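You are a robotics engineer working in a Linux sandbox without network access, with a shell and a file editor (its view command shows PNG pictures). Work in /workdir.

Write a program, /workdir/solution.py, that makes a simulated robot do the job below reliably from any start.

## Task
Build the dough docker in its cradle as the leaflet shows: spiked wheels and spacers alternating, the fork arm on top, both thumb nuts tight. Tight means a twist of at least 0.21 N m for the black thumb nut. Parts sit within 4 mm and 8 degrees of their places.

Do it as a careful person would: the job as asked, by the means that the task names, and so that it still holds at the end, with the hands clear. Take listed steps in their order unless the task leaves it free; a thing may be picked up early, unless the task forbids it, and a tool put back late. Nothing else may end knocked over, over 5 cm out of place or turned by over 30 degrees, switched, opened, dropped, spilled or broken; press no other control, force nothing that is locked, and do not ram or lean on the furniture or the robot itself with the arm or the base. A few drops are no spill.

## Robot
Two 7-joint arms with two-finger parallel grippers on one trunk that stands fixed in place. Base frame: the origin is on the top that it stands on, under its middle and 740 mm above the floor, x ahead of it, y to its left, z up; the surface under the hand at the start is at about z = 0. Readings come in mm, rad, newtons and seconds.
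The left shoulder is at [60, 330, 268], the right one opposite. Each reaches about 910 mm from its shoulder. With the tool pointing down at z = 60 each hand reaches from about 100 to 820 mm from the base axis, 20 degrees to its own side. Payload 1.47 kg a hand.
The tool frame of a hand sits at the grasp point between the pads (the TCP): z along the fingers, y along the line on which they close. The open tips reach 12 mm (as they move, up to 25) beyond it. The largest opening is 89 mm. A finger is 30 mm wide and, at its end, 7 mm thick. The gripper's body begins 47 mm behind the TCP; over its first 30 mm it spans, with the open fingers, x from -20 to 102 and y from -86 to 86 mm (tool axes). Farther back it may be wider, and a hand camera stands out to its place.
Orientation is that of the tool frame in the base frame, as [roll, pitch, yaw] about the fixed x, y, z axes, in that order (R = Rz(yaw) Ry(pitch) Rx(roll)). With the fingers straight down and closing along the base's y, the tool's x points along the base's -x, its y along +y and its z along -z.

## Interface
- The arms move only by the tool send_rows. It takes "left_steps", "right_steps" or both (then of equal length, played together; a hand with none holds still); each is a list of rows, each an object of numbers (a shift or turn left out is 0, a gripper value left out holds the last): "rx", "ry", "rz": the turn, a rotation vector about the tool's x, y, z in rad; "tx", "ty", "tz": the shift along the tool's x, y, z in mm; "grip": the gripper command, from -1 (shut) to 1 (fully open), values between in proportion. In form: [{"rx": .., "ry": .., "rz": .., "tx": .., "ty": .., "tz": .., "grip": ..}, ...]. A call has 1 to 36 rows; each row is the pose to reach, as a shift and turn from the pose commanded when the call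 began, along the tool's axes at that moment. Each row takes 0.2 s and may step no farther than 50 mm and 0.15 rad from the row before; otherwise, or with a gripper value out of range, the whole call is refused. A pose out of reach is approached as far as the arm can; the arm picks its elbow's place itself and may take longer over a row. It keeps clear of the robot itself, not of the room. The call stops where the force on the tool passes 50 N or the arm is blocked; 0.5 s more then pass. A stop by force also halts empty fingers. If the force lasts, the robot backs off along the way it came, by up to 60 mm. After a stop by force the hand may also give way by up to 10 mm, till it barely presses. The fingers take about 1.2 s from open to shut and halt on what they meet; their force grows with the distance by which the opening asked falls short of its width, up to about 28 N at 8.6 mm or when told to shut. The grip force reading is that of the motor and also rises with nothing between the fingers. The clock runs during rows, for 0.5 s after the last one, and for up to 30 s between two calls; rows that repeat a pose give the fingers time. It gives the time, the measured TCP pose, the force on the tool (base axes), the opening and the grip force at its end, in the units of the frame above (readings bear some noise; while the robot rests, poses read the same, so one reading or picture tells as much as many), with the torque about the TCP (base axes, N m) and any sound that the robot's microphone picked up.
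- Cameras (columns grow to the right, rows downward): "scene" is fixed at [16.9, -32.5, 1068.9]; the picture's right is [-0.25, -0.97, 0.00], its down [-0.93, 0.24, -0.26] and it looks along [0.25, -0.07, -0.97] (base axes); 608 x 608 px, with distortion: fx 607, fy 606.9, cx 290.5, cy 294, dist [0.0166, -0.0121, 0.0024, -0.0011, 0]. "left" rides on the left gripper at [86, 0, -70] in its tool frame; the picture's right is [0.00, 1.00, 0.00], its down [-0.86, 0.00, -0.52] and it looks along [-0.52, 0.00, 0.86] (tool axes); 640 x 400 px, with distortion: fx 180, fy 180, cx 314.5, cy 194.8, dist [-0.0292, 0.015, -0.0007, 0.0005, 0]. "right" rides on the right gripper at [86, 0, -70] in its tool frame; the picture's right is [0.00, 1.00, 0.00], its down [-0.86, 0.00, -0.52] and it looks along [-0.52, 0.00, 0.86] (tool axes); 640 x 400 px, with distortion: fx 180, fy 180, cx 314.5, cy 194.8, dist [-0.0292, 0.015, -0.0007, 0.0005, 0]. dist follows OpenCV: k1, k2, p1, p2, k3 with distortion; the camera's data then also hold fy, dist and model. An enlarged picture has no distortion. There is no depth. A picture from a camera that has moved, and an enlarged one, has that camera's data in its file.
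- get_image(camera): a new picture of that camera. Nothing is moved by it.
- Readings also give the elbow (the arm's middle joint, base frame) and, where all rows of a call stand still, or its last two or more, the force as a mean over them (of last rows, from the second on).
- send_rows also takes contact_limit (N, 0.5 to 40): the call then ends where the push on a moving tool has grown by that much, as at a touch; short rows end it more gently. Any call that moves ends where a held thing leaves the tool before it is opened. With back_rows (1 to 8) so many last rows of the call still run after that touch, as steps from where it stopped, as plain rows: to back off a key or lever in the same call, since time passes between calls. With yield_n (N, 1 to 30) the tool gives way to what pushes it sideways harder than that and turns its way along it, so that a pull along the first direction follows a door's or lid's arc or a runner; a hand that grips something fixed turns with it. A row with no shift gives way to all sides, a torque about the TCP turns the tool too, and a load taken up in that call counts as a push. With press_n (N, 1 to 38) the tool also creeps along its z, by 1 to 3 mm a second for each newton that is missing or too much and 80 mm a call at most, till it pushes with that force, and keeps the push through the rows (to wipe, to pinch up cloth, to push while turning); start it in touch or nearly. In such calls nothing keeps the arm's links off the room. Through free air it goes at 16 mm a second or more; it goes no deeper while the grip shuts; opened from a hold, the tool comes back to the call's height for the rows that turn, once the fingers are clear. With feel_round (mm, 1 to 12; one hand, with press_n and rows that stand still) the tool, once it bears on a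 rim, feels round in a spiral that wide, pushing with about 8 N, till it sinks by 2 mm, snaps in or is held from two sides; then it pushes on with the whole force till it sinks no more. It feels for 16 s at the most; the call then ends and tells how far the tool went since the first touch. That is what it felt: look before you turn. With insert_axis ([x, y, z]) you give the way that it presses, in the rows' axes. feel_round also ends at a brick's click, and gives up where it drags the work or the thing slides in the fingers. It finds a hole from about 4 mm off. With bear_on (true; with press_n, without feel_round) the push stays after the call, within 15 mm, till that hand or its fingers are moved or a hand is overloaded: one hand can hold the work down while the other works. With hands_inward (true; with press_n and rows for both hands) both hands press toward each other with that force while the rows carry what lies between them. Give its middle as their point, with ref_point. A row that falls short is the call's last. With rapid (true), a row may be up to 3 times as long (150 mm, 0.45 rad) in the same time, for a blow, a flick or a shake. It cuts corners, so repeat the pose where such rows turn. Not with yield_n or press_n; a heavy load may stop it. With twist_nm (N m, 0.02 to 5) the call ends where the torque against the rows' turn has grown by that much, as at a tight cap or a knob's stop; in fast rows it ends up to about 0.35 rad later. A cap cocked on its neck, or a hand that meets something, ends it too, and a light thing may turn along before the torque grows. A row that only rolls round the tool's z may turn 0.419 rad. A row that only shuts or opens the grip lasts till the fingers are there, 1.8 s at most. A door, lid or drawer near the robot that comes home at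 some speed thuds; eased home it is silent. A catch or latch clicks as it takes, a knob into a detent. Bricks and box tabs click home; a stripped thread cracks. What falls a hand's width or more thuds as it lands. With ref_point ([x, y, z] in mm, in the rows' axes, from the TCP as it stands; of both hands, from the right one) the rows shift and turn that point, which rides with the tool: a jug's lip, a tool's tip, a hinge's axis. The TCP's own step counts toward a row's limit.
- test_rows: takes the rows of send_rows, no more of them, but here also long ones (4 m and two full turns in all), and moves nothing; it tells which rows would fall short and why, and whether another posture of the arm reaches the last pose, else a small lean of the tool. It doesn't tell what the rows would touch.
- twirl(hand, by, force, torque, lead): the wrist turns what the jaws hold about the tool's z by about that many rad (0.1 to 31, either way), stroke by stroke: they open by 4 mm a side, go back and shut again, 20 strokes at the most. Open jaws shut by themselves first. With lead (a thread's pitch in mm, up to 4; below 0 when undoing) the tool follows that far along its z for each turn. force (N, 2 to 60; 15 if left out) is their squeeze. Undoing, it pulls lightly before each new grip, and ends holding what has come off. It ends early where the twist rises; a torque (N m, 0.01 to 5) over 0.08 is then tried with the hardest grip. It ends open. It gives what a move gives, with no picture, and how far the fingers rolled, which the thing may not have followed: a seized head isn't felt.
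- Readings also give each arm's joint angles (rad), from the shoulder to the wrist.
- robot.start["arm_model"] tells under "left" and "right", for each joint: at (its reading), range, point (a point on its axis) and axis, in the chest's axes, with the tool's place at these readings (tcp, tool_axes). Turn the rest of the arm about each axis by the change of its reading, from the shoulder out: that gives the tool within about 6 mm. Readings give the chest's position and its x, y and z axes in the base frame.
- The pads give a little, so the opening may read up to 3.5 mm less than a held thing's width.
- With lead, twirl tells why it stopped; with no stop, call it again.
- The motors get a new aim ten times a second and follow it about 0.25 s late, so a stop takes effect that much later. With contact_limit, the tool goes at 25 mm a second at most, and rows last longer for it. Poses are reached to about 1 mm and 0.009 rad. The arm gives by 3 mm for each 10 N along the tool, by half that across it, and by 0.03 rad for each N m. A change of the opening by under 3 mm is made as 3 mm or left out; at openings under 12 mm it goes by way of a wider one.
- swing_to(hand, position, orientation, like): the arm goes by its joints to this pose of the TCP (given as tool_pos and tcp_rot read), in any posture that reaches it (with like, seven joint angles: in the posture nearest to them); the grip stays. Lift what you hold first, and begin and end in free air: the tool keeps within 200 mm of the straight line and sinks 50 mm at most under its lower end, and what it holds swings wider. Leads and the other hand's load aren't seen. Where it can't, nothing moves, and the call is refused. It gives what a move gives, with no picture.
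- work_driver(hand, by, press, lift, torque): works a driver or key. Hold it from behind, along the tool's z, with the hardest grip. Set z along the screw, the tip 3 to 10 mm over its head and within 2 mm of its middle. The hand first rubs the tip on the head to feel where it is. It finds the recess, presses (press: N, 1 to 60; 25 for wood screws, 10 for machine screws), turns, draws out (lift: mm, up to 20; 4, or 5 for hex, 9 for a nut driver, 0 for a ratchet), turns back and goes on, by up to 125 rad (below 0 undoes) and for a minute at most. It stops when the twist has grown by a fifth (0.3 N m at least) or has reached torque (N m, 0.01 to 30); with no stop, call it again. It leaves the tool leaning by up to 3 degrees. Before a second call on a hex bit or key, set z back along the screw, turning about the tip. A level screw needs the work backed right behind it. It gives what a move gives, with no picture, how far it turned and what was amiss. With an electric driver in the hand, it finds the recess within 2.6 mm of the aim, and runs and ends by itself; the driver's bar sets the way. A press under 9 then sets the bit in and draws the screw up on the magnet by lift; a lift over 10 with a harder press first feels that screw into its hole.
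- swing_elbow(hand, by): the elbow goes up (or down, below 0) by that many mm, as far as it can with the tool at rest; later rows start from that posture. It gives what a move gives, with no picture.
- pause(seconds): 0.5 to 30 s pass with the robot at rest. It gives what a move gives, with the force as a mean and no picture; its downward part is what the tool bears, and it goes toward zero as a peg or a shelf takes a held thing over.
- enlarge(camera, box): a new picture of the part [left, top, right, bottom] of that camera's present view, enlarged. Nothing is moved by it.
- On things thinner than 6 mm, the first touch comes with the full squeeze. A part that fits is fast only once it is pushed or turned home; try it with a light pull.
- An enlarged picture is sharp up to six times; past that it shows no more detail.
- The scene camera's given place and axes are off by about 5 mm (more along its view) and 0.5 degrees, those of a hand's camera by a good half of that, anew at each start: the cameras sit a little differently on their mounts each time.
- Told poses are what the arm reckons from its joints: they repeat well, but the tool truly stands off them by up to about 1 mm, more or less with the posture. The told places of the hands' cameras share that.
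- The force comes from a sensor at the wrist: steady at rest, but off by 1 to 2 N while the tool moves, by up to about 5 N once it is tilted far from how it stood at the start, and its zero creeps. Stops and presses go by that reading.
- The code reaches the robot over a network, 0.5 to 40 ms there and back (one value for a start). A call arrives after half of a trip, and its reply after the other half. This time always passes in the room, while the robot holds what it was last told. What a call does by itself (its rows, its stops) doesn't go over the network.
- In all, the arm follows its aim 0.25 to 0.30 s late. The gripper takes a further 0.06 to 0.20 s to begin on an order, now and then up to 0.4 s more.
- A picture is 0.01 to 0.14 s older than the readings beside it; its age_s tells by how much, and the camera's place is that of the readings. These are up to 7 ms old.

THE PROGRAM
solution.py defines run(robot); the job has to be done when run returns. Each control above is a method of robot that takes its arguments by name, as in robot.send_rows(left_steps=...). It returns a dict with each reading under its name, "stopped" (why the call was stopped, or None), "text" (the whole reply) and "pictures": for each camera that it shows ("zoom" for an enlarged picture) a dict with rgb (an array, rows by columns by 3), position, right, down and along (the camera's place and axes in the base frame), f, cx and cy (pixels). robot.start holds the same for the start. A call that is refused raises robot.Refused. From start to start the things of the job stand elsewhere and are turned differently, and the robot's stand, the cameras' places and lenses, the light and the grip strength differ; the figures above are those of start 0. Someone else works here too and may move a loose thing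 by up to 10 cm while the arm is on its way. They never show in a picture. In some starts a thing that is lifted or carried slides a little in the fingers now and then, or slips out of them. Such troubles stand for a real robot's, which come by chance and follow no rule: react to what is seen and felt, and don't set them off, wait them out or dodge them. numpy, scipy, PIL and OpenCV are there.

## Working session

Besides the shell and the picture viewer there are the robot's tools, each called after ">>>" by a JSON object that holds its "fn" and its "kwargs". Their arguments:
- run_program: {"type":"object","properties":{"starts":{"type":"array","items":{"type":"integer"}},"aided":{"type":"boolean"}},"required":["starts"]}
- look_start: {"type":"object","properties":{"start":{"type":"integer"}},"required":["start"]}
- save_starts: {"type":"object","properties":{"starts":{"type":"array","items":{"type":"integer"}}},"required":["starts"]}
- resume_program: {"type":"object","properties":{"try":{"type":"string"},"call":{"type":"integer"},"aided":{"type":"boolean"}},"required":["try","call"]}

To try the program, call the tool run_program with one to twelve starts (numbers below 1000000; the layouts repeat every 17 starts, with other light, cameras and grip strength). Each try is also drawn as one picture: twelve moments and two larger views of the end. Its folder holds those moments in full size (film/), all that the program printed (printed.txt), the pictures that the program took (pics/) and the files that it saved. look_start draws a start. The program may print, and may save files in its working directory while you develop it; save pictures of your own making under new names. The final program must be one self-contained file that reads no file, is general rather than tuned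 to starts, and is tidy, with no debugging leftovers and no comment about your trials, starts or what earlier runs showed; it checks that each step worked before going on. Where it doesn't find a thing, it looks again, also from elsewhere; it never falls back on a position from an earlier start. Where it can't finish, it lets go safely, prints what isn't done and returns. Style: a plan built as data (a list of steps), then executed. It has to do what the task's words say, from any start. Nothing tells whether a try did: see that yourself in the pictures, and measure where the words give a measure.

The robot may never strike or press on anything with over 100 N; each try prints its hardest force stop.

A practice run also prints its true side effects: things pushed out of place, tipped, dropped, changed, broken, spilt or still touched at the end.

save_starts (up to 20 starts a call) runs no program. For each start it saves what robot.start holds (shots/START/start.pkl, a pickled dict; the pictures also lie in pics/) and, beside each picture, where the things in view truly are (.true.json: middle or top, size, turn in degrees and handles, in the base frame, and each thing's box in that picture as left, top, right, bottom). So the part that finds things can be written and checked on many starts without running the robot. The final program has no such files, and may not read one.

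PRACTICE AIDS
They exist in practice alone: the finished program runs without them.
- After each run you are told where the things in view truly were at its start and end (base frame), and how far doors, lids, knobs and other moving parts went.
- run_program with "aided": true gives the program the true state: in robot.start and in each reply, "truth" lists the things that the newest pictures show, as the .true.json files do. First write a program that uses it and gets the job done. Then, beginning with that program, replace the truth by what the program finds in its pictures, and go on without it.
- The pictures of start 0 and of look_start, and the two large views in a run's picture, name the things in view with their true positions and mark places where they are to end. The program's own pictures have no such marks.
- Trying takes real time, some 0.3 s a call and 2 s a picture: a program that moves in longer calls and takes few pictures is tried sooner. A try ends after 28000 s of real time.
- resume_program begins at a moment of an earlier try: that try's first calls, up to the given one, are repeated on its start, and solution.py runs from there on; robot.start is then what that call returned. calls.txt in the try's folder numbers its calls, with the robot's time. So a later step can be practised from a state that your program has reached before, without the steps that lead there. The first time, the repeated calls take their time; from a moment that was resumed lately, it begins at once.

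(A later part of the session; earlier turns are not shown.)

```bash
cd /workdir && cat src/a_base.py src/b_shapes.py src/c_parts.py
```

```text
"""Builds the dough docker in its cradle: frame, wheels and spacers, fork arm, thumb nuts.

Lengths are in mm, angles in rad, poses are 4 x 4 matrices in the base frame.
"""
import contextlib
import copy
import functools
import itertools
import math
from dataclasses import dataclass

import cv2
import numpy as np
from scipy import ndimage
from scipy.spatial.transform import Rotation

# ---------------------------------------------------------------- geometry

UP = np.array([0.0, 0.0, 1.0])


class Trouble(Exception):
    """A step did not work out."""


class NoWay(Trouble):
    """An arm cannot get there, and has not tried to."""


def wrap(angle, period=2 * math.pi):
    return (angle + period / 2) % period - period / 2


def unit(vector):
    return vector / np.linalg.norm(vector, axis=-1, keepdims=True)


def pose(position=(0, 0, 0), turn=(0, 0, 0)):
    """A pose from a position and a rotation vector."""
    result = np.eye(4)
    result[:3, :3] = cv2.Rodrigues(np.array(turn, float))[0]
    result[:3, 3] = position
    return result


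def upright(position, yaw=0.0):
    return pose(position, (0, 0, yaw))


def shifted(frame, shift):
    result = frame.copy()
    result[:3, 3] += shift
    return result


def turn_of(frame):
    return Rotation.from_matrix(frame[:3, :3]).as_rotvec()


def yaw_of(frame):
    return math.atan2(frame[1, 0], frame[0, 0])


def tilt_of(frame):
    return math.acos(np.clip(frame[2, 2], -1, 1))


def apply(frame, points):
    return np.asarray(points, float) @ frame[:3, :3].T + frame[:3, 3]


def inverse(frame):
    return np.linalg.inv(frame)


def tool_pose(position, heading, lean=0.0):
    """Fingers down, the camera looking toward `heading`; a lean above 0 raises the camera."""
    return upright(position, heading) @ np.diag([-1.0, 1.0, -1.0, 1.0]) @ pose(turn=(0, lean, 0))


def heading_of(tool):
    return math.atan2(-tool[0, 1], tool[1, 1])


def twist_between(start, end):
    """The shift and the rotation vector that lead from one pose to another, in the first one's axes."""
    change = inverse(start) @ end
    return np.array([change[:3, 3], turn_of(change)])


def between(start, end, pace):
    """Poses along the straight way from one pose to another, at most `pace` mm apart."""
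    twist = twist_between(start, end)
    count = max(math.ceil(max(np.linalg.norm(twist, axis=1) * (1, 200)) / pace), 1)
    return [start @ pose(*twist * (index + 1) / count) for index in range(count)]


def level_distance(one, other):
    return math.hypot(one[0] - other[0], one[1] - other[1])


def grid(*axes):
    """All points of the lattice spanned by the given coordinates."""
    return np.stack(np.meshgrid(*axes, indexing="ij"), -1).reshape(-1, len(axes)).astype(float)


def compass(angles):
    angles = np.asarray(angles, float)
    return np.stack([np.cos(angles), np.sin(angles), np.zeros_like(angles)], -1)


# ---------------------------------------------------------------- solids and their edges

@dataclass
class Solid:
    """A box, or a cylinder about its z, given by its middle's pose and its half sizes."""
    frame: np.ndarray
    half: np.ndarray
    round: bool = False

    def at(self, frame):
        return Solid(frame @ self.frame, self.half, self.round)

    def local(self, points):
        return (points - self.frame[:3, 3]) @ self.frame[:3, :3]

    def distance(self, points):
        """The points' distances from the surface, below 0 inside."""
        local = np.abs(self.local(points))
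        if self.round:
            local = np.stack([np.hypot(local[..., 0], local[..., 1]), local[..., 2]], -1)
        over = local - self.half[-local.shape[-1]:]
        return np.linalg.norm(np.maximum(over, 0), axis=-1) + np.minimum(over.max(-1), 0)

    def hides(self, eye, points, swell):
        """Which points lie behind this solid, grown by `swell`, as seen from the eye."""
        start = self.local(eye)
        way = self.local(points) - start + 1e-9
        half = self.half + swell
        near, far = np.sort([(-half - start) / way, (half - start) / way], axis=0)
        enter, leave = np.maximum(near.max(-1), 0), np.minimum(far.min(-1), 1)
        if self.round:
            square = (way[:, :2] ** 2).sum(-1)
            middle = -(way[:, :2] @ start[:2]) / square
            spread = np.sqrt(np.maximum(middle ** 2 - (start[:2] @ start[:2] - half[0] ** 2) / square, 0))
            enter, leave = np.maximum(enter, middle - spread), np.minimum(leave, middle + spread)
        return enter < leave

    def skin(self, spacing):
        """Points spread over the surface."""
        counts = np.ceil(2 * self.half / spacing).astype(int) + 1
        points = grid(*(np.linspace(-1, 1, count) for count in counts))
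        points = points[np.abs(points).max(1) == 1]
        if self.round:
            points[:, :2] /= np.maximum(np.linalg.norm(points[:, :2], axis=1, keepdims=True), 1)
        return apply(self.frame, points * self.half)


def box(x, y, z):
    spans = np.sort(np.array([x, y, z], float))
    return Solid(pose(spans.mean(1)), (spans[:, 1] - spans[:, 0]) / 2)


def cylinder(radius, z, frame=np.eye(4)):
    return Solid(frame @ pose((0, 0, np.mean(z))), np.array([radius, radius, (z[1] - z[0]) / 2]), True)


def rod(start, end, radius):
    way = end - start
    turn = unit(np.cross(UP, way) + 1e-9) * math.acos(unit(way)[2])
    return cylinder(radius, (0, np.linalg.norm(way)), pose(start, turn))


def is_clear(points, solids, margin=0.3):
    """Whether all the points keep a margin from all the solids."""
    few = points[::max(len(points) // 400, 1)]
    middle = few.mean(0)
    radius = np.linalg.norm(few - middle, axis=1).max()
    return not any(solid.distance(middle) < radius + margin + 30 and solid.distance(few).min() < margin + 30
                   and solid.distance(points).min() < margin for solid in solids)


# A sample of an edge is a row of seven: a point, the edge's direction there and a radius. With a
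# radius the point lies on the axis of something round, whose outline shows that far beside it.

def ring(radius, z, count=24):
    angles = np.arange(count) * 2 * math.pi / count
    return np.column_stack([radius * compass(angles) + z * UP, compass(angles + math.pi / 2), np.zeros(count)])


def stroke(start, end, count, radii=(0, 0)):
    start, end = np.array(start, float), np.array(end, float)
    parts = (np.arange(count)[:, None] + 0.5) / count
    return np.column_stack([start + parts * (end - start), np.tile(unit(end - start), (count, 1)),
                            radii[0] + parts * (radii[1] - radii[0])])


def flanks(start, end, radii, count):
    return np.vstack([stroke(start, end, count, side * np.array(radii)) for side in (1, -1)])


def rectangle(x, y, z, counts):
    corners = [(x[0], y[0], z), (x[1], y[0], z), (x[1], y[1], z), (x[0], y[1], z)]
    return np.vstack([stroke(corners[side - 1], corners[side], counts[1 - side % 2]) for side in range(4)])


def placed(frame, *edges):
    edges = np.vstack(edges)
    return np.column_stack([apply(frame, edges[:, :3]), edges[:, 3:6] @ frame[:3, :3].T, edges[:, 6]])


# ---------------------------------------------------------------- the parts

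@dataclass(eq=False)
class Shape:
    """What a kind of thing looks like and how much room it takes, in its own frame."""
    name: str
    solids: list                # hide its own edges
    edges: np.ndarray
    count: int = 1
    rim: list = ()              # take up room as well
    holder: list = ()           # what it stands on at first
    period: float = 2 * math.pi  # it looks the same after this turn about z; 0 for any turn
    reversible: bool = False
    face: float = None          # the height of the edges that give it away from above
    tint: str = None            # the colour that gives it away
    floors: tuple = ()          # heights that it may rest on
    tilts: tuple = ()           # tilts, in degrees, that it may rest at
    width: float = 0.0          # between the jaws
    grip: np.ndarray = None     # the tool's axes in an upright grasp, at the point held
    styles: tuple = ((3.0, 0.0),)   # grasps to fit it with: how far the tips reach past that point, and the lean

    def __post_init__(self):
        self.bulk = [*self.solids, *self.rim]
        self.hull = np.vstack([solid.skin(max(solid.half) / 4) for solid in self.bulk])
        self.size = float(np.linalg.norm(self.hull, axis=1).max())
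        self.turns = np.arange(0, 2 * math.pi - 0.01, self.period or math.pi / 12)
        if self.grip is None:
            self.grip = tool_pose(0, 0.0)

    def foot(self, frame):
        """The height of its lowest point in that pose."""
        return float(apply(frame, self.hull)[:, 2].min())

    def gap(self, frame):
        """How far it hovers, in that pose, above the nearest of its floors."""
        return min((self.foot(frame) - floor for floor in self.floors), key=abs)


BOARD_TOP = 14.0
AXLE, POST = pose((-85, 0, 0)), pose((-25, 0, 0))
COLLAR_TOP, SHOULDER, STUD_TOP, HANDLE_HEIGHT = 11.0, 137.6, 154.6, 74.0
SEAT = pose((55, 0, 0))
POCKET_DEPTH = 8.0


def model_frame():
    handle = pose((0, 0, HANDLE_HEIGHT), (0, math.pi / 2, 0))
    solids = [box((-100, -10), (-13, 13), (0, 7.2)), cylinder(10.5, (0, COLLAR_TOP), AXLE),
              cylinder(13.5, (1, 96), handle), cylinder(9.5, (-3, 100), handle), cylinder(5, (-25, 0), handle)]
    edges = [rectangle((-99.5, -10.5), (-12.5, 12.5), 7.6, (10, 5)), placed(AXLE, ring(10.5, COLLAR_TOP, 16)),
             placed(handle, flanks((0, 0, 3), (0, 0, 94), (13.5, 13.5), 10), ring(13.5, 1, 16), ring(13.5, 96, 16))]
    for column, radius in ((AXLE, 6.0), (POST, 7.0)):
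        solids += [cylinder(radius, (0, SHOULDER - 1), column), cylinder(3, (SHOULDER - 1, STUD_TOP - 1), column)]
        edges.append(placed(column, flanks((0, 0, 15), (0, 0, 134), (radius, radius), 8), ring(2, STUD_TOP, 16),
                            flanks((0, 0, 140), (0, 0, 153), (3, 3), 3), ring(radius, SHOULDER - 1, 16),
                            ring(radius - 1, SHOULDER, 16)))
    stand = [box((-115, 90), (-80, 25), (-4, 0)), box((58, 78), (-14, 14), (0, 60))]
    studs = [cylinder(3.5, (SHOULDER - 1, STUD_TOP), column) for column in (AXLE, POST)]
    return Shape("frame", solids, np.vstack(edges), rim=studs, holder=stand, tint="blue", floors=(18, 23, BOARD_TOP),
                 width=27.0, grip=tool_pose((8, 0, 78), 0.0), styles=((13.0, 0.58), (13.0, 0.3), (13.0, 0.8)))


def model_cradle():
    """The cradle, with the middle of its pocket's floor as the origin."""
    rest = (112.3, 127.3)
    solids = [box((-90.2, 159.8), (-50, 50), (-9, 0)), box(rest, (-19.7, 19.7), (0, 60))]
    edges = [rectangle((-89.4, 159.0), (-49.2, 49.2), 0, (14, 7))]
    for side in (1, -1):
        solids += [box((-52, 52), (14 * side, 20 * side), (0, POCKET_DEPTH)),
                   box((46 * side, 52 * side), (-20, 20), (0, POCKET_DEPTH)),
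                   box(rest, (15 * side, 19.7 * side), (60, 74))]
        edges += [rectangle(rest, (15 * side, 19.7 * side), 74, (3, 1)),
                  *(stroke((x, 19.7 * side, 3), (x, 19.7 * side, 71), 6) for x in rest)]
    for length, width in ((51.9, 19.9), (46.0, 14.0)):
        edges += [rectangle((-length, length), (-width, width), z, (12, 6)) for z in (0, 7.8)]
    return Shape("cradle", solids, np.vstack(edges), face=7.8, floors=(BOARD_TOP,))


def model_wheel():
    spike = np.vstack([flanks((18.5, 0, 0), (26, 0, 0), (3.2, 2.3), 2), stroke((28.5, -1, 0), (28.5, 1, 0), 1)])
    edges = [ring(17, 4.3), ring(6.5, 4.3, 16), *(placed(upright(0, k * math.pi / 6), spike) for k in range(12))]
    peg = [box((-30, 30), (-30, 30), (-17, -13)), cylinder(10, (-13, -5)), cylinder(5.5, (-5, 5))]
    return Shape("spiked wheel", [cylinder(17, (-4.3, 4.3))], np.vstack(edges), 7,
                 rim=[cylinder(28.5, (-2, 2)), cylinder(16, (-5, 5))], holder=peg, period=math.pi / 6,
                 reversible=True, face=0.0, floors=(26, BOARD_TOP, 0), tilts=(15, 30, 50), width=54.7,
                 grip=tool_pose(0, math.pi / 12), styles=((5.0, 0.0), (3.0, 0.0)))


def model_spacer():
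    edges = [flanks((0, 0, -3.8), (0, 0, 3.8), (12.5, 12.5), 3)]
    for z in (3.8, -3.8):
        edges += [ring(12.5, z), ring(6.5, z, 16)]
    return Shape("spacer", [cylinder(12.5, (-3.8, 3.8))], np.vstack(edges), 6, rim=[cylinder(11.8, (-4.5, 4.5))],
                 period=0, reversible=True, tint="blue", floors=(BOARD_TOP, 0), tilts=(22, 45, 68, 90), width=25.0)


def model_fork():
    edges = [rectangle((-44.6, 44.6), (-12.6, 12.6), 3, (10, 4)),
             *(placed(pose((x, 0, 0)), ring(4, 3, 20)) for x in (-30, 30))]
    rails = [box((x - 3, x + 3), (-19, 19), (-11, -3)) for x in (-15, 15)]
    return Shape("fork arm", [box((-45, 45), (-13, 13), (-3, 3))], np.vstack(edges), holder=rails, period=math.pi,
                 reversible=True, face=3.0, floors=(26, BOARD_TOP, 0), tilts=(15, 30), width=26.0,
                 styles=((2.0, 0.0),))


def model_nut():
    edges = [ring(14.4, 9), ring(4, 9, 16), ring(14.8, -3.2), flanks((0, 0, -3), (0, 0, 8), (14.8, 14.8), 4),
             ring(6.8, -9, 16), flanks((0, 0, -9), (0, 0, -4), (7, 7), 2)]
    return Shape("thumb nut", [cylinder(14.4, (-3.2, 9)), cylinder(6.8, (-9, -3))], np.vstack(edges), 2, period=0,
                 face=9.0, tint="dark", floors=(BOARD_TOP, 0), tilts=(22, 45, 68, 90, 120, 150, 180), width=30.0,
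                 styles=((4.0, 0.0),))


def model_board():
    """The work board, with its top's middle as the origin; its holder is the room around it."""
    leaflet = Solid(pose((258, 272, 113), (0, 0.53, 0)), np.array([15.0, 225, 155]))
    room = [box((-900, 900), (-1200, 1400), (-100, -BOARD_TOP)), box((-900, 900), (-900, -565), (-100, 1500)),
            box((365, 900), (-1200, 1400), (-100, 1500)), box((-300, 900), (817, 1400), (-100, 500)),
            cylinder(130, (-20, 30), pose((-15, 717, 0))), leaflet]
    return Shape("board", [box((-160, 160), (-440, 440), (-BOARD_TOP, 0))],
                 rectangle((-160, 160), (-440, 440), 0, (20, 50)), holder=room)


FRAME, CRADLE, WHEEL, SPACER, FORK, NUT, BOARD = (model() for model in (
    model_frame, model_cradle, model_wheel, model_spacer, model_fork, model_nut, model_board))


@dataclass(eq=False)
class Thing:
    """A thing whose pose is known."""
    shape: Shape
    frame: np.ndarray

    @property
    def position(self):
        return self.frame[:3, 3]

    @property
    def solids(self):
        return [solid.at(self.frame) for solid in self.shape.bulk]

    @property
    def hull(self):
        return apply(self.frame, self.shape.hull)
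```

```bash
cd /workdir && cat src/d_view.py src/e_fit.py
```

```text
# ---------------------------------------------------------------- pictures

FAINT_EDGE = 0.08


def camera_frame(picture):
    """The told pose of a picture's camera: x to the right, y down, z along its view."""
    result = np.eye(4)
    axes = np.column_stack([picture["right"], picture["down"], picture["along"]])
    result[:3, :3] = Rotation.from_matrix(axes).as_matrix()
    result[:3, 3] = picture["position"]
    return result


def lookup(image, pixels):
    """An image's values at pixels given in an array of rows by columns by 2."""
    return cv2.remap(image, pixels.astype(np.float32), None, cv2.INTER_LINEAR, borderMode=cv2.BORDER_REPLICATE)


def slant_field(image, sigma):
    """Each pixel's edge normal at twice its angle, as long as the edge is clear (0 to 1)."""
    dx, dy = (cv2.Sobel(image, -1, *order, scale=1 / 8) for order in ((1, 0), (0, 1)))
    xx, yy, xy = (dx * dx).sum(-1), (dy * dy).sum(-1), (dx * dy).sum(-1)
    faint = (FAINT_EDGE * (image.mean(-1) + 20) / (2 * sigma + 1)) ** 2
    return np.dstack([xx - yy, 2 * xy]) / (xx + yy + faint)[..., None]


def slant(directions):
    """What slant_field holds on a clear edge that runs in the given direction."""
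    x, y = unit(directions).T
    return np.column_stack([y * y - x * x, -2 * x * y])


class View:
    """A picture, its camera's pose, and the solids known to stand in front of the camera."""

    def __init__(self, picture, mend=np.eye(4), screens=()):
        self.rgb = picture["rgb"]
        self.frame = camera_frame(picture) @ mend
        self.focal = np.array([picture["f"], picture.get("fy", picture["f"])])
        self.middle = np.array([picture["cx"], picture["cy"]])
        self.distortion = picture.get("dist")
        self.size = np.array(self.rgb.shape[1::-1])
        self.screens = list(screens)
        self.blurred, self.slants = {}, {}

    @property
    def eye(self):
        return self.frame[:3, 3]

    def project(self, points):
        local = (np.asarray(points, float) - self.eye) @ self.frame[:3, :3]
        flat = local[..., :2] / np.maximum(local[..., 2:], 1e-3)
        if self.distortion is not None:
            square = np.minimum((flat ** 2).sum(-1, keepdims=True), 5.0)
            flat = flat * (1 + self.distortion[0] * square + self.distortion[1] * square ** 2)
        return self.middle + self.focal * flat

    def grain(self, point):
        """The size of a pixel at a point."""
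        return max(float((point - self.eye) @ self.frame[:3, 2]), 1.0) / self.focal[0]

    def shows(self, points):
        pixels = self.project(points)
        seen = ((pixels > 3) & (pixels < self.size - 4)).all(-1)
        rays = unit(points - self.eye)
        for screen in self.screens:
            middle = screen.frame[:3, 3] - self.eye
            tangent = middle @ middle - screen.half @ screen.half
            near = seen & (rays @ middle > (math.sqrt(tangent) if tangent > 0 else -np.inf))
            if near.any():
                seen[near] = ~screen.hides(self.eye, points[near], 0.7)
        return seen

    def behind(self, screens):
        """The same view with more solids in front of the camera."""
        view = copy.copy(self)
        view.screens = self.screens + screens
        return view

    def blur(self, pixels):
        """The picture blurred by about that many pixels, and the exact number."""
        sigma = 2 ** (round(2 * math.log2(max(pixels, 0.7))) / 2)
        if sigma not in self.blurred:
            self.blurred[sigma] = cv2.GaussianBlur(self.rgb.astype(np.float32), (0, 0), sigma)
        return self.blurred[sigma], sigma

    def onto(self, point, height):
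        """Where the line of sight through a point meets a height."""
        return self.eye + (point - self.eye) * (height - self.eye[2]) / (point[2] - self.eye[2])

    def from_above(self, xs, ys, height):
        """The picture redrawn on a level lattice (rows along y), and where it is valid."""
        points = grid(xs, ys, [height])
        pixels = self.project(points).reshape(len(xs), len(ys), 2).transpose(1, 0, 2)
        return lookup(self.blur(0)[0], pixels), self.shows(points).reshape(len(xs), len(ys)).T

    def outline(self, shape, frame):
        """The visible edge points of a shape, and the way across the edge at each."""
        edges = placed(frame, shape.edges)
        across = np.cross(edges[:, 3:6], unit(edges[:, :3] - self.eye))
        seen = np.linalg.norm(across, axis=1) > 0.15
        across = unit(across + 1e-9)
        points = edges[:, :3] + across * edges[:, 6:]
        seen &= self.shows(points)
        for solid in shape.solids:
            seen &= ~solid.at(frame).hides(self.eye, points, -0.25)
        return points, across, seen

    def edges_near(self, points, across, reach):
        """For each point, how far across the likeliest edge lies, and how clear it is from 0 to 1."""
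        grain = self.grain(points.mean(0))
        step = max(reach / 8, grain / 2)
        image, sigma = self.blur(0.8 * step / grain)
        offsets = np.arange(-10, 11) * step
        profile = lookup(image, self.project(points[:, None] + across[:, None] * offsets[:, None]))
        slope = np.linalg.norm(profile[:, 2:] - profile[:, :-2], axis=-1)
        contrast = slope * (sigma + 0.5) * grain / step / (profile.mean((1, 2))[:, None] + 20)
        clear = (contrast ** 2 / (contrast ** 2 + FAINT_EDGE ** 2))[:, 1:-1]
        before, here, after = slope[:, :-2], slope[:, 1:-1], slope[:, 2:]
        peaks = (here > before) & (here >= after)
        where = offsets[2:-2] + step * (before - after) / np.minimum(2 * (before + after) - 4 * here, -1e-6)
        merit = peaks * clear * np.sqrt(here) * np.exp(-(offsets[2:-2] / (6 * step)) ** 2)
        best = np.arange(len(points)), merit.argmax(1)
        return (where * peaks)[best], (clear * peaks)[best]

    def agreement(self, shape, frame, shifts, scale):
        """For each shift of a shape, how well the picture's edges run along its outline, up to 1."""
        points, across, seen = self.outline(shape, frame)
        if seen.sum() < 8:
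            return np.zeros(len(shifts))
        points, along = points[seen], np.cross(unit(points - self.eye), across)[seen]
        image, sigma = self.blur(scale / self.grain(frame[:3, 3]))
        if sigma not in self.slants:
            self.slants[sigma] = slant_field(image, sigma)
        wanted = slant(self.project(points + 0.1 * along) - self.project(points))
        found = lookup(self.slants[sigma], self.project(points + shifts[:, None]))
        return np.einsum("spk,pk->s", found, wanted) / max(len(points), 0.3 * len(seen))


# ---------------------------------------------------------------- fitting shapes to pictures

# How far a pose may be off: along and about the thing's own x, y and z.
LYING = np.array([8, 8, 1.5, 0.01, 0.01, 0.2])
ANYHOW = np.array([8, 8, 8, 0.3, 0.3, 0.2])
SETTLED = np.array([3, 3, 0.4, 0.01, 0.01, 0.1])
HELD = np.array([3, 3, 3, 0.08, 0.08, 0.08])
BOARD_PLAY = np.array([15, 15, 0, 0, 0, 0.03])
CAMERA_PLAY = np.array([3, 3, 5, 0.006, 0.006, 0.006])

# The support that earns a closer look, that counts as seen, and that leaves no doubt.
HINT, SURE, PLAIN = 0.4, 0.58, 0.8
FLAT = (0,)


def fit(shape, frame, views, spread, reach=3.0, camera_spread=np.zeros(6)):
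    """Draws a shape onto the edges within reach in the views. With a camera spread it also moves
    their cameras, all by the same step. Returns the shape's pose and that step."""
    scale = np.r_[spread, camera_spread]
    moved, mend = np.zeros(12), np.eye(4)
    for reach in np.r_[np.geomspace(reach, 0.6, 2 + round(2 * math.log2(reach / 0.6))), 0.6]:
        slopes, offsets, weights, tolerances = [], [], [], []
        for view in views:
            points, across, seen = view.outline(shape, frame)
            if seen.sum() < 8:
                continue
            points, across = points[seen], across[seen]
            offset, clear = view.edges_near(points, across, reach)
            twists = []
            for origin in (frame, view.frame):
                normal = across @ origin[:3, :3]
                twists.append(np.hstack([normal, np.cross(apply(inverse(origin), points), normal)]))
            slopes.append(np.hstack([twists[0], -twists[1]]) * scale)
            offsets.append(offset)
            noise = 0.05 + 0.1 * reach + 0.5 * view.grain(frame[:3, 3])
            weights.append(clear / noise ** 2 * min(1, 25 / len(points)))
            tolerances.append(np.full(len(points), 1.5 * noise + 0.1 * reach))
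        if not slopes:
            break
        slopes, offsets, weights, tolerances = map(np.concatenate, (slopes, offsets, weights, tolerances))
        step = np.zeros(12)
        for leniency in (3, 2, 1, 1):
            weighed = slopes.T * weights / (1 + ((offsets - slopes @ step) / (leniency * tolerances)) ** 2) ** 2
            step = np.linalg.solve(weighed @ slopes + np.eye(12), weighed @ offsets - moved)
        moved += step
        own, camera = (pose(*twist) for twist in (step * scale).reshape(2, 2, 3))
        frame, mend = frame @ own, mend @ camera
        for view in views:
            view.frame = view.frame @ camera
    return frame, mend


def support(shape, frame, views):
    """The share of a shape's outline that lies on clear edges which run its way, from 0 to 1."""
    shares = []
    for view in views:
        points, across, seen = view.outline(shape, frame)
        if seen.sum() >= 8:
            offset, clear = view.edges_near(points[seen], across[seen], 0.6)
            grain = view.grain(frame[:3, 3])
            close = np.mean(clear * np.exp(-(offset / (0.35 + grain)) ** 2))
            along = view.agreement(shape, frame, np.zeros((1, 3)), 0.3)[0]
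            shares.append(math.sqrt(max(close * along, 0)))
    return float(np.mean(shares)) if shares else 0.0


def best_match(shape, guesses, shifts, views, spread, tries=4):
    """Tries each guessed pose at each shift and fits the likeliest. Returns support and pose."""
    ranked = []
    for guess in guesses:
        scores = sum(view.agreement(shape, guess, shifts, 1.0) for view in views)
        ranked.append((scores.max(), shifted(guess, shifts[scores.argmax()])))
    ranked.sort(key=lambda entry: -entry[0])
    fitted = [fit(shape, guess, views, spread)[0] for _, guess in ranked[:tries]]
    return max(((support(shape, frame, views), frame) for frame in fitted), key=lambda entry: entry[0])


def level_shifts(radius):
    steps = np.arange(-radius, radius + 0.1, 1.5)
    return grid(steps, steps, [0])


def stances(shape, spot, view, tilts):
    """Poses in which a shape may rest on the view's line of sight through a spot, turned about like it."""
    yaws = (-0.09, 0, 0.09) if shape.period and tilts == FLAT else (0,)
    for tilt, yaw, floor in itertools.product(np.radians(tilts), yaws, shape.floors):
        for bearing in np.arange(12 if 0 < tilt < 3 else 1) * math.pi / 6:
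            frame = pose(turn=tilt * compass(bearing)) @ upright(0, yaw_of(spot) + yaw)
            yield shifted(frame, view.onto(spot[:3, 3], floor - shape.foot(frame)))


def recognise(shape, spot, views, radius=7.5, flat_only=False):
    """The pose of a shape near a spot, lying flat or else in any way, with its support."""
    shifts = level_shifts(radius)
    best = best_match(shape, stances(shape, spot, views[0], FLAT), shifts, views, LYING * (1, 1, 3, 2, 2, 1))
    if best[0] < PLAIN and shape.tilts and not flat_only:
        tilted = best_match(shape, stances(shape, spot, views[0], shape.tilts), shifts, views, ANYHOW, 6)
        if tilted[0] > best[0] + 0.03:
            return tilted
    return best


def outline_spots(shape, view, xs, ys):
    """Poses where the picture, seen from above, has edges like those of the shape's face."""
    height = shape.floors[0] - shape.foot(np.eye(4))
    image, valid = view.from_above(xs, ys, height + shape.face)
    field = (slant_field(cv2.GaussianBlur(image, (0, 0), 0.8), 1.2) * valid[..., None]).astype(np.float32)
    edges = shape.edges[np.abs(shape.edges[:, 2] - shape.face) < 0.5]
    edges[:, :3] += np.cross(edges[:, 3:6], UP) * edges[:, 6:]
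    pitch = xs[1] - xs[0]
    half = math.ceil(np.linalg.norm(edges[:, :2], axis=1).max() / pitch) + 1
    field = np.pad(field, ((half, half), (half, half), (0, 0)))
    span = min(shape.period, math.pi)
    yaws = np.linspace(0, span, max(math.ceil(span * half / 3), 1), endpoint=False)
    best, best_yaw = np.zeros(valid.shape), np.zeros(valid.shape)
    for yaw in yaws:
        turned = placed(upright(0, yaw), edges)
        pattern = np.zeros((2 * half + 1, 2 * half + 1, 2), np.float32)
        columns, rows = np.round(turned[:, :2] / pitch).astype(int).T + half
        np.add.at(pattern, (rows, columns), slant(turned[:, 3:5]) / len(edges))
        score = cv2.matchTemplate(field, pattern, cv2.TM_CCORR)
        best_yaw[score > best] = yaw
        best = np.maximum(best, score)
    rows, columns = np.nonzero((best == ndimage.maximum_filter(best, 25)) & (best > 0.4))
    order = np.argsort(-best[rows, columns])[:shape.count + 4]
    return [upright((xs[column], ys[row], height), best_yaw[row, column] + turn)
            for row, column in zip(rows[order], columns[order]) for turn in (0, math.pi)[:1 + (shape.period > span)]]


def blueness(rgb):
    return (rgb[..., 2] - rgb[..., 0]) / (rgb[..., 2] + rgb[..., 0] + 20)


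def tint_spots(shape, view, xs, ys):
    """Poses where the picture has a patch of the shape's colour and of about its size."""
    height = 18 + HANDLE_HEIGHT if shape is FRAME else BOARD_TOP + 11
    image, valid = view.from_above(xs, ys, height)
    if shape.tint == "blue":
        mask = blueness(image) > 0.17
    else:
        red = image[..., 0].astype(np.uint8)
        mask = red < 0.72 * cv2.medianBlur(red, 71)
    mask = ndimage.binary_opening(ndimage.binary_fill_holes(mask & valid), iterations=2)
    labels, count = ndimage.label(mask)
    spots = []
    for index in range(1, count + 1):
        rows, columns = np.nonzero(labels == index)
        points = np.column_stack([xs[columns], ys[rows], np.full(len(rows), height)])
        area = len(points) * (xs[1] - xs[0]) ** 2
        if shape is FRAME and area > 1500:
            long_way = np.linalg.eigh(np.cov(points[:, :2].T))[1][:, 1]
            for turn in (0, math.pi):
                yaw = math.atan2(long_way[1], long_way[0]) + turn
                spots.append(upright(points.mean(0), yaw) @ pose((-48.5, 0, -HANDLE_HEIGHT)))
        elif shape is not FRAME and 120 < area < 2000:
            spots.append(pose(points.mean(0)))
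    return spots


def spots(shape, view, area):
    """Poses worth trying for a shape in the part of the picture that shows an area."""
    xs, ys = (np.arange(values.min(), values.max(), 1.2) for values in area.T[:2])
    return ((outline_spots(shape, view, xs, ys) if shape.face is not None else [])
            + (tint_spots(shape, view, xs, ys) if shape.tint else []))


def board_pose(views):
    """The pose of the board-sized rectangle that holds the most brown, or None if there is too little."""
    pitch = 5.0
    xs, ys, offsets = np.arange(0, 800, pitch), np.arange(-1000, 1000, pitch), np.arange(-550, 551, pitch)
    brown = np.zeros((len(ys), len(xs)), np.float32)
    for view in views:
        image, valid = view.from_above(xs, ys, BOARD_TOP)
        redness = (image[..., 0] - image[..., 1]) / (image[..., 0] + image[..., 1] + 10)
        if valid.any():
            brown[valid & (redness > np.percentile(redness[valid], 30) + 0.04)] = 1
    options = []
    for yaw in np.radians(np.arange(-30, 31, 1.5)):
        outside = BOARD.solids[0].at(upright(0, yaw)).distance(grid(offsets, offsets, [-1]))
        pattern = (2.0 * (outside < 0) - (outside < 40)).reshape(len(offsets), -1).T
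        score = cv2.filter2D(brown, -1, pattern / (outside < 0).sum(), borderType=cv2.BORDER_CONSTANT)
        row, column = np.unravel_index(score.argmax(), score.shape)
        options.append((score.max(), upright((xs[column], ys[row], BOARD_TOP), yaw)))
    score, frame = max(options, key=lambda option: option[0])
    return fit(BOARD, frame, views, BOARD_PLAY, reach=25)[0] if score > 0.3 else None
```

```bash
cd /workdir && cat src/f_arm.py src/g_pilot.py
```

```text
# ---------------------------------------------------------------- the arms

FULL_OPENING = 88.8
FINGER_HALF_WIDTH = 15.0
ROOMY, TIGHT = 5.0, 1.5
SWIVELS = (0.25, -0.25, 0.5, -0.5, 0.8, -0.8)


def tip_reach(opening):
    """How far the finger tips stand beyond the TCP; they swing on links 55 mm long."""
    return math.sqrt(55.0 ** 2 - (opening / 2 - 8.9) ** 2) - 30.0


def hand_solids(opening, spare=0.0):
    """The gripper in the tool frame. `spare` widens the fingers, and the rest by three times as much."""
    tip, inner, wide = tip_reach(opening), opening / 2, 3 * spare
    solids = [box((-24 - wide, 24 + wide), (-52 - wide, 52 + wide), (-100, -47 + wide))]
    for side in (1, -1):
        for half_width, thickness, z in ((FINGER_HALF_WIDTH, 7, (-38, 0)), (10, 13, (-45, -15)),
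                                         (16, 17, (-75, -38)), (10, 42 + spare, (-95, -48))):
            solids.append(box((-half_width - spare, half_width + spare),
                              (side * inner, side * (inner + thickness + spare)), tip + np.array(z)))
    return solids


@functools.lru_cache(None)
def hand_cloud(opening, spare=TIGHT):
    """Points on the gripper, its camera and its flange, with some room to spare."""
    behind = [box((-45, 45), (-60, 60), (-200, -100)), box((-65, -25), (-26, 26), (-128, -70)),
              box((25, 80), (-15, 15), (-140, -85)), box((62, 103), (-28, 28), (-110, -61))]
    return np.vstack([solid.skin(6) for solid in hand_solids(opening, spare)]
                     + [Solid(solid.frame, solid.half + 2 * spare).skin(8) for solid in behind])


def wrap_wrist(joints):
    return np.r_[joints[:4], wrap(joints[4:])]


class Kinematics:
    """One arm's chain of joints, from the robot's own arm model."""

    def __init__(self, model, chest):
        self.rest = np.array(model["at"])
        self.limits = np.array(model["range"])
        self.points = np.array(model["point"]) + chest
        self.axes = unit(np.array(model["axis"]))
        self.tool = pose(np.array(model["tcp"]) + chest, turn_of(np.array(model["tool_axes"]).T))
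        self.shoulder = self.points[0]

    def forward(self, joints):
        """The tool's pose, and a point on each joint's axis with that axis."""
        chain, points, axes = np.eye(4), [], []
        for point, axis, angle in zip(self.points, self.axes, joints - self.rest):
            points.append(apply(chain, point))
            axes.append(chain[:3, :3] @ axis)
            link = pose(turn=axis * angle)
            link[:3, 3] = point - link[:3, :3] @ point
            chain = chain @ link
        return chain @ self.tool, np.array(points), np.array(axes)

    def steer(self, joints, target, free=1.0):
        """The posture for a tool pose that takes the least turning of the free joints, or None."""
        for _ in range(15):
            tool, points, axes = self.forward(joints)
            spin = cv2.Rodrigues(target[:3, :3] @ tool[:3, :3].T)[0].ravel()
            error = np.r_[(target[:3, 3] - tool[:3, 3]) / 300, spin]
            if np.abs(error).max() < 5e-4:
                return joints
            jacobian = np.vstack([np.cross(axes, tool[:3, 3] - points).T / 300, axes.T]) * free
            step = free * (jacobian.T @ np.linalg.solve(jacobian @ jacobian.T + 1e-5 * np.eye(6), error))
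            joints = joints + step * min(1.0, 0.5 / np.abs(step).max())
        return None

    def postures(self, target):
        """Postures for a tool pose: with the elbow up, then with it swung ever farther to either side."""
        reach = target[:3, 3] - 247 * target[:3, 2] - self.shoulder
        if np.linalg.norm(reach) > 730:
            return
        plain = np.array([math.atan2(reach[1], reach[0]) * np.sign(self.axes[0, 2]), 0, 0, 2.0, 0, 1.2, 0])
        tool, _, axes = self.forward(plain)
        plain[6] = yaw_of(inverse(tool) @ target) * np.sign(axes[6] @ tool[:3, 2])
        plain = self.steer(plain, target, free=np.arange(7) != 2)
        if plain is None:
            return
        yield wrap_wrist(plain)
        wrist = self.forward(plain)[1][5] - self.shoulder
        axis = unit(np.array([math.hypot(*wrist[:2]), 0, wrist[2]]))
        for swivel in SWIVELS:
            upper_arm = Rotation.from_rotvec(swivel * axis) * Rotation.from_rotvec((0, plain[1], 0))
            angles = upper_arm.as_euler("ZYZ")
            if abs(angles[2]) > math.pi / 2:
                angles = wrap(angles * (1, -1, 1) + (math.pi, 0, math.pi))
            joints = self.steer(np.r_[plain[0] + angles[0], angles[1:], plain[3:]], target, free=(0.2,) * 3 + (1,) * 4)
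            if joints is not None:
                yield wrap_wrist(joints)

    def leeway(self, joints):
        """How far a posture is from the joints' ends, from a stretched elbow and from a straight wrist."""
        if joints is None:
            return -math.inf
        return min(*(joints - self.limits[:, 0]), *(self.limits[:, 1] - joints), joints[3] - 0.55, abs(joints[5]) + 0.1)

    def trace(self, joints, start, end, slack):
        """The posture after a straight move, or None if the move would leave the arm no leeway."""
        slack = min(slack, self.leeway(joints) - 0.005)
        for target in between(start, end, 35):
            joints, before = self.steer(joints, target), joints
            if self.leeway(joints) < slack or np.abs(joints - before).max() > 0.45:
                return None
        return joints

    def spine(self, joints):
        """The shoulder, the elbow, the wrist and the flange."""
        tool, points, _ = self.forward(joints)
        return np.array([points[1], points[3], points[5], apply(tool, (0, 0, -200))])


class Arm:
    """One arm with its gripper and its camera."""

    def __init__(self, robot, readings, name):
        self.robot, self.readings, self.name = robot, readings, name
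        self.kinematics = Kinematics(robot.start["arm_model"][name], np.array(robot.start["chest position"]))
        self.lens = robot.start["pictures"][name]
        self.mount = inverse(self.tool) @ camera_frame(self.lens)
        self.mend = np.eye(4)       # the camera's true pose in its told frame
        self.aim = self.tool        # the pose last commanded
        self.load = None            # the thing held, posed in the tool frame
        self.way_out = UP           # the direction in which the hand came down
        self.parking = self.folded(0.7)

    def folded(self, bearing):
        """A drawn-in posture, turned outward by an angle."""
        outward = np.sign(self.kinematics.shoulder[1] * self.kinematics.axes[0, 2])
        return np.array([bearing * outward, -0.85, 0.0, 2.25, 0.0, 1.74, 0.0])

    def read(self, what):
        return np.array(self.readings[f"{self.name}_{what}"], float)

    @property
    def tool(self):
        return pose(self.read("tool_pos"), Rotation.from_euler("xyz", self.read("tcp_rot")).as_rotvec())

    @property
    def joints(self):
        return self.read("joint angles")

    @property
    def opening(self):
        return float(np.clip(self.read("grip_width"), 0, FULL_OPENING))

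    @property
    def cloud(self):
        """Points on the hand and on what it holds, in the tool frame."""
        return np.vstack([hand_cloud(round(self.opening)), *([self.load.hull] if self.load else [])])

    @property
    def parked(self):
        return np.abs(self.joints - self.parking).max() < 0.3

    def solids(self, joints):
        """The room that the arm takes in a posture."""
        spine, tool = self.kinematics.spine(joints), self.kinematics.forward(joints)[0]
        return [*(rod(start, end, 65) for start, end in zip(spine, spine[1:])),
                box((-60, 105), (-86, 86), (-200, 25)).at(tool)]

    def call(self, control, aim=None, **arguments):
        """Works a control that moves the arm, takes in the readings, and tells why it stopped, if it did."""
        try:
            reply = getattr(self.robot, control)(**arguments)
        except self.robot.Refused as refusal:
            raise NoWay(f"the {self.name} arm refused: {refusal}") from refusal
        self.readings.update(reply)
        self.aim = self.tool
        if self.load and self.opening < self.load.shape.width - 8:
            name, self.load = self.load.shape.name, None
            raise Trouble(f"the {name} slipped out of the fingers")
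        if aim is not None and not reply["stopped"]:
            if (np.linalg.norm(twist_between(aim, self.aim), axis=1) > (5, 0.04)).any():
                raise Trouble(f"the {self.name} hand fell short of its aim")
            self.aim = aim
        return reply["stopped"]

    def send(self, rows, aim, **options):
        return self.call("send_rows", aim, **{f"{self.name}_steps": rows}, **options)

    def can_reach(self, target):
        return self.kinematics.trace(self.joints, self.aim, target, 0.04) is not None

    def line(self, target, pace=25.0, **options):
        """Moves straight to a pose, by about `pace` mm a row; tells why it stopped early, if it did."""
        if not self.can_reach(target):
            raise NoWay(f"the {self.name} arm cannot follow a straight line there")
        count = min(len(between(self.aim, target, pace)), 36)
        twist = twist_between(self.aim, target).ravel()
        rows = [dict(zip(("tx", "ty", "tz", "rx", "ry", "rz"), (twist * (row + 1) / count).tolist()))
                for row in range(count)]
        start, way = self.aim, target[:3, 3] - self.aim[:3, 3]
        stopped = self.send(rows, target, **options)
        if stopped:
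            share = (self.tool[:3, 3] - start[:3, 3]) @ way / max(way @ way, 1e-6)
            self.aim = start @ pose(*twist.reshape(2, 3) * share)
        return stopped

    def glide(self, target):
        """Moves straight through what should be free air, ready to stop at a touch."""
        if self.line(target, 10.0, contact_limit=7.0):
            raise Trouble(f"the {self.name} hand met something on its way")

    def swing(self, joints, target=None):
        target = self.kinematics.forward(joints)[0] if target is None else target
        orientation = Rotation.from_matrix(target[:3, :3]).as_euler("xyz")
        stopped = self.call("swing_to", target, hand=self.name, position=target[:3, 3].tolist(),
                            orientation=orientation.tolist(), like=joints.tolist())
        if stopped:
            raise Trouble(f"the {self.name} arm was stopped: {stopped}")

    def open_to(self, opening):
        self.load = None
        if abs(opening - self.opening) > 2:
            self.send([{"grip": float(np.clip(2 * opening / FULL_OPENING - 1, -1, 1))}], self.aim)

    def wide_view(self, tool):
        """What the camera would take in with the tool at that pose."""
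        view = View(self.lens, screens=[solid.at(tool) for solid in hand_solids(self.opening)])
        view.frame = tool @ self.mount @ self.mend
        return view

    def look(self, points):
        """An enlarged picture that holds the given points."""
        wide = self.wide_view(self.tool)
        pixels = wide.project(points)
        low = np.clip(np.floor(pixels.min(0)), 0, wide.size - 16)
        high = np.clip(np.ceil(pixels.max(0)), low + 16, wide.size)
        reply = self.robot.enlarge(camera=self.name, box=[int(edge) for edge in (*low, *high)])
        return View(reply["pictures"]["zoom"], self.mend, wide.screens)


# ---------------------------------------------------------------- what stands where

class Bench:
    """The things found so far, and what stands fixed around them."""

    def __init__(self, start, arms):
        self.arms = arms
        self.board = None
        self.things = []
        self.built = []         # what is joined to the frame, posed in the frame's axes
        self.holders = []
        scene_camera = box((-35, 35), (-35, 35), (-60, 5)).at(camera_frame(start["pictures"]["scene"]))
        self.rig = [cylinder(60, (0, 1100)), scene_camera]
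        for arm in arms:
            foot = pose(arm.kinematics.shoulder * (1, 1, 0))
            self.rig += [cylinder(66, (0, 15), foot), cylinder(55, (0, 330), foot)]

    def all_of(self, shape):
        return [thing for thing in self.things if thing.shape is shape]

    def the(self, shape):
        if not self.all_of(shape):
            raise Trouble(f"the {shape.name} is not to be seen")
        return self.all_of(shape)[0]

    def missing(self, shape):
        held = [arm.load for arm in self.arms if arm.load]
        return shape.count - sum(thing.shape is shape for thing in self.things + self.built + held)

    def add(self, thing):
        self.things.append(thing)
        shape = thing.shape
        if abs(shape.foot(thing.frame) - shape.floors[0]) < 3:
            self.holders += [solid.at(thing.frame) for solid in shape.holder]

    def solids(self, *spared):
        """The room taken by the robot's stand and by all things but the spared ones."""
        joined = [Thing(part.shape, frame.frame @ part.frame) for frame in self.all_of(FRAME) for part in self.built]
        return self.rig + [solid for thing in self.things + joined if thing not in spared for solid in thing.solids]

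    def obstacles(self, *spared):
        room = [solid.at(self.board) for solid in BOARD.solids + BOARD.holder]
        return room + self.holders + self.solids(*spared)


# ---------------------------------------------------------------- getting about

CRUISE = 228.0      # the hand travels above this, clear of the finished docker
JAW_PLAY = 12.0


@dataclass
class Route:
    """A way down to a goal: straight from the top, then plumb for the last `rise` mm."""
    joints: np.ndarray
    top: np.ndarray
    goal: np.ndarray
    way_out: np.ndarray
    rise: float


class Pilot:
    """Moves the arms about without touching anything; one works while the other is parked."""

    def __init__(self, bench):
        self.bench, self.arms = bench, bench.arms

    def other(self, arm):
        return next(other for other in self.arms if other is not arm)

    def obstacles(self, arm, *spared):
        other = self.other(arm)
        return self.bench.obstacles(*spared) + other.solids(other.parking)

    @staticmethod
    def links_clear(arm, joints, obstacles, margin=65.0):
        elbow, wrist, flange = arm.kinematics.spine(joints)[1:]
        return is_clear(np.vstack([np.linspace(elbow, wrist, 9), np.linspace(wrist, flange, 3)]), obstacles, margin)

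    def choose_parking(self):
        """Turns each arm's parking posture as far outward as the room allows."""
        obstacles = self.bench.obstacles()
        for arm, bearing in itertools.product(self.arms, np.arange(0.0, 0.75, 0.1)):
            joints = arm.folded(bearing)
            hand = apply(arm.kinematics.forward(joints)[0], hand_cloud(FULL_OPENING))
            if bearing == 0 or is_clear(hand, obstacles, 25) and self.links_clear(arm, joints, obstacles, 90):
                arm.parking = joints

    def postures(self, arm, tool, obstacles):
        for joints in arm.kinematics.postures(tool):
            if arm.kinematics.leeway(joints) > 0.12 and self.links_clear(arm, joints, obstacles):
                yield joints

    def descent(self, arm, stops, obstacles):
        """The posture at the first stop that leaves the most leeway on the way through the others, or None."""
        kinematics, best, best_leeway = arm.kinematics, None, 0.0
        for start in self.postures(arm, stops[0], obstacles):
            joints, leeway = start, kinematics.leeway(start)
            for here, there in zip(stops, stops[1:]):
                joints = None if joints is None else kinematics.trace(joints, here, there, 0.08)
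                leeway = min(leeway, kinematics.leeway(joints))
            if leeway > best_leeway + 0.04 and self.links_clear(arm, joints, obstacles):
                best, best_leeway = start, leeway
            if best_leeway > 0.35:
                break
        return best

    def route(self, arm, goal, load, spare, rise=25.0, spared=()):
        """A route on which the hand, open or shut on a load, gets to a pose and away again, or None."""
        obstacles = [solid for solid in self.obstacles(arm, *spared)
                     if solid.frame[2, 3] > CRUISE or solid.distance(goal[:3, 3]) < 300 or solid.half.max() > 150]
        hand = np.vstack([hand_cloud(load.shape.width + play, spare) for play in (0, JAW_PLAY)])
        near = shifted(goal, rise * UP)
        if not all(is_clear(apply(tool, hand), obstacles) for tool in between(near, goal, 12)[::-1]):
            return None
        climb, cloud = max(CRUISE - apply(near, hand)[:, 2].min(), 30), np.vstack([hand, load.hull])
        for way_out in (UP, -goal[:3, 2])[:1 if goal[2, 2] < -0.99 else 2]:
            top = shifted(near, way_out * climb / way_out[2])
            joints = self.descent(arm, (top, near, goal), obstacles)
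            if joints is not None and all(is_clear(apply(tool, cloud), obstacles) for tool in between(near, top, 20)):
                return Route(joints, top, goal, way_out, rise)
        return None

    def swing_clear(self, arm, start, end):
        other = self.other(arm)
        obstacles = self.bench.obstacles() + other.solids(other.joints)
        hand, cloud = hand_cloud(round(arm.opening))[::5], arm.cloud[::3]
        for joints in np.linspace(start, end, 3 + int(np.abs(end - start).max() / 0.12))[1:-1]:
            tool = arm.kinematics.forward(joints)[0]
            if not (apply(tool, hand)[:, 2].min() > CRUISE - 30 and is_clear(apply(tool, cloud), obstacles, 8)
                    and self.links_clear(arm, joints, obstacles)):
                return False
        return True

    def swing(self, arm, joints, target=None):
        """Swings an arm to a posture, directly or by way of a higher one."""
        raised = (arm.joints + joints) / 2 - (0, 0.3, 0, 0, 0, -0.3, 0)
        drawn_in = [np.r_[posture[0], arm.parking[1:6], posture[6]] for posture in (arm.joints, joints)]
        for stops in ([], [raised], drawn_in, [arm.parking]):
            way = [arm.joints, *stops, joints]
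            if all(self.swing_clear(arm, start, end) for start, end in zip(way, way[1:])):
                for stop in stops:
                    arm.swing(stop)
                arm.swing(joints, target)
                return
        raise NoWay(f"the {arm.name} arm has no clear way there")

    def rise(self, arm):
        """Takes the hand up to cruising height: plumb at first, then the way it came down or any that it can."""
        inward = unit((arm.kinematics.shoulder - arm.aim[:3, 3]) * (1, 1, 0))
        ways = [arm.way_out, UP, *(UP + 0.4 * inward @ upright(0, k * math.pi / 2)[:3, :3] for k in range(4))]
        for most, move in ((25, arm.glide), (math.inf, arm.line)):
            climb = CRUISE - apply(arm.aim, hand_cloud(round(arm.opening)))[:, 2].min()
            if climb > 8:
                targets = [shifted(arm.aim, way * min(climb, most) / way[2]) for way in ways[most < math.inf:]]
                if move(next(filter(arm.can_reach, targets), targets[0])):
                    raise Trouble(f"the {arm.name} hand is held back")
        arm.way_out = UP

    def park(self, arm):
        if not arm.parked:
            self.rise(arm)
            self.swing(arm, arm.parking)

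    def travel(self, arm, joints, target, way_out=UP):
        self.park(self.other(arm))
        self.rise(arm)
        self.swing(arm, joints, target)
        arm.way_out = way_out

    def go_and_see(self, points, screens, arms, eyes=(), heading=None, height=255.0):
        """Takes a camera to where it sees the points well, from another side than the given eyes do.
        Returns its arm, or None if there is no such place."""
        middle = points.mean(0)
        points = points[::max(len(points) // 60, 1)]
        screens = [solid for solid in screens if solid.distance(middle) < 350]
        options = []
        for arm, bearing, (ahead, aside) in itertools.product(
                arms, np.arange(12) * math.pi / 6 + (heading or 0.0),
                ((110, 0), (40, 0), (170, 0), (90, 110), (90, -110), (230, 0))):
            tool = tool_pose(apply(upright(middle * (1, 1, 0), bearing), (86 - ahead, aside, height)), bearing)
            distance = level_distance(tool[:3, 3], arm.kinematics.shoulder)
            if not 140 < distance < 690 or tool[0, 3] < 100:
                continue
            view = arm.wide_view(tool).behind(screens)
            likeness = max((unit(eye - middle) @ unit(view.eye - middle) for eye in eyes), default=0.0)
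            turn = abs(wrap(bearing - (heading_of(arm.tool) if heading is None else heading)))
            options.append((10 * (1 - view.shows(points).mean()) + 20 * max(likeness - 0.84, 0)
                            + np.linalg.norm(view.eye - middle) / 60 + distance / 400 + arm.parked
                            + 3 * bool(arm.load) + turn * (0.15 if heading is None else 2), arm, tool))
        for _, arm, tool in sorted(options, key=lambda option: option[0]):
            obstacles = self.obstacles(arm)
            if is_clear(apply(tool, arm.cloud), obstacles, 15):
                for joints in self.postures(arm, tool, obstacles):
                    with contextlib.suppress(NoWay):
                        self.travel(arm, joints, tool)
                        return arm
        return None
```

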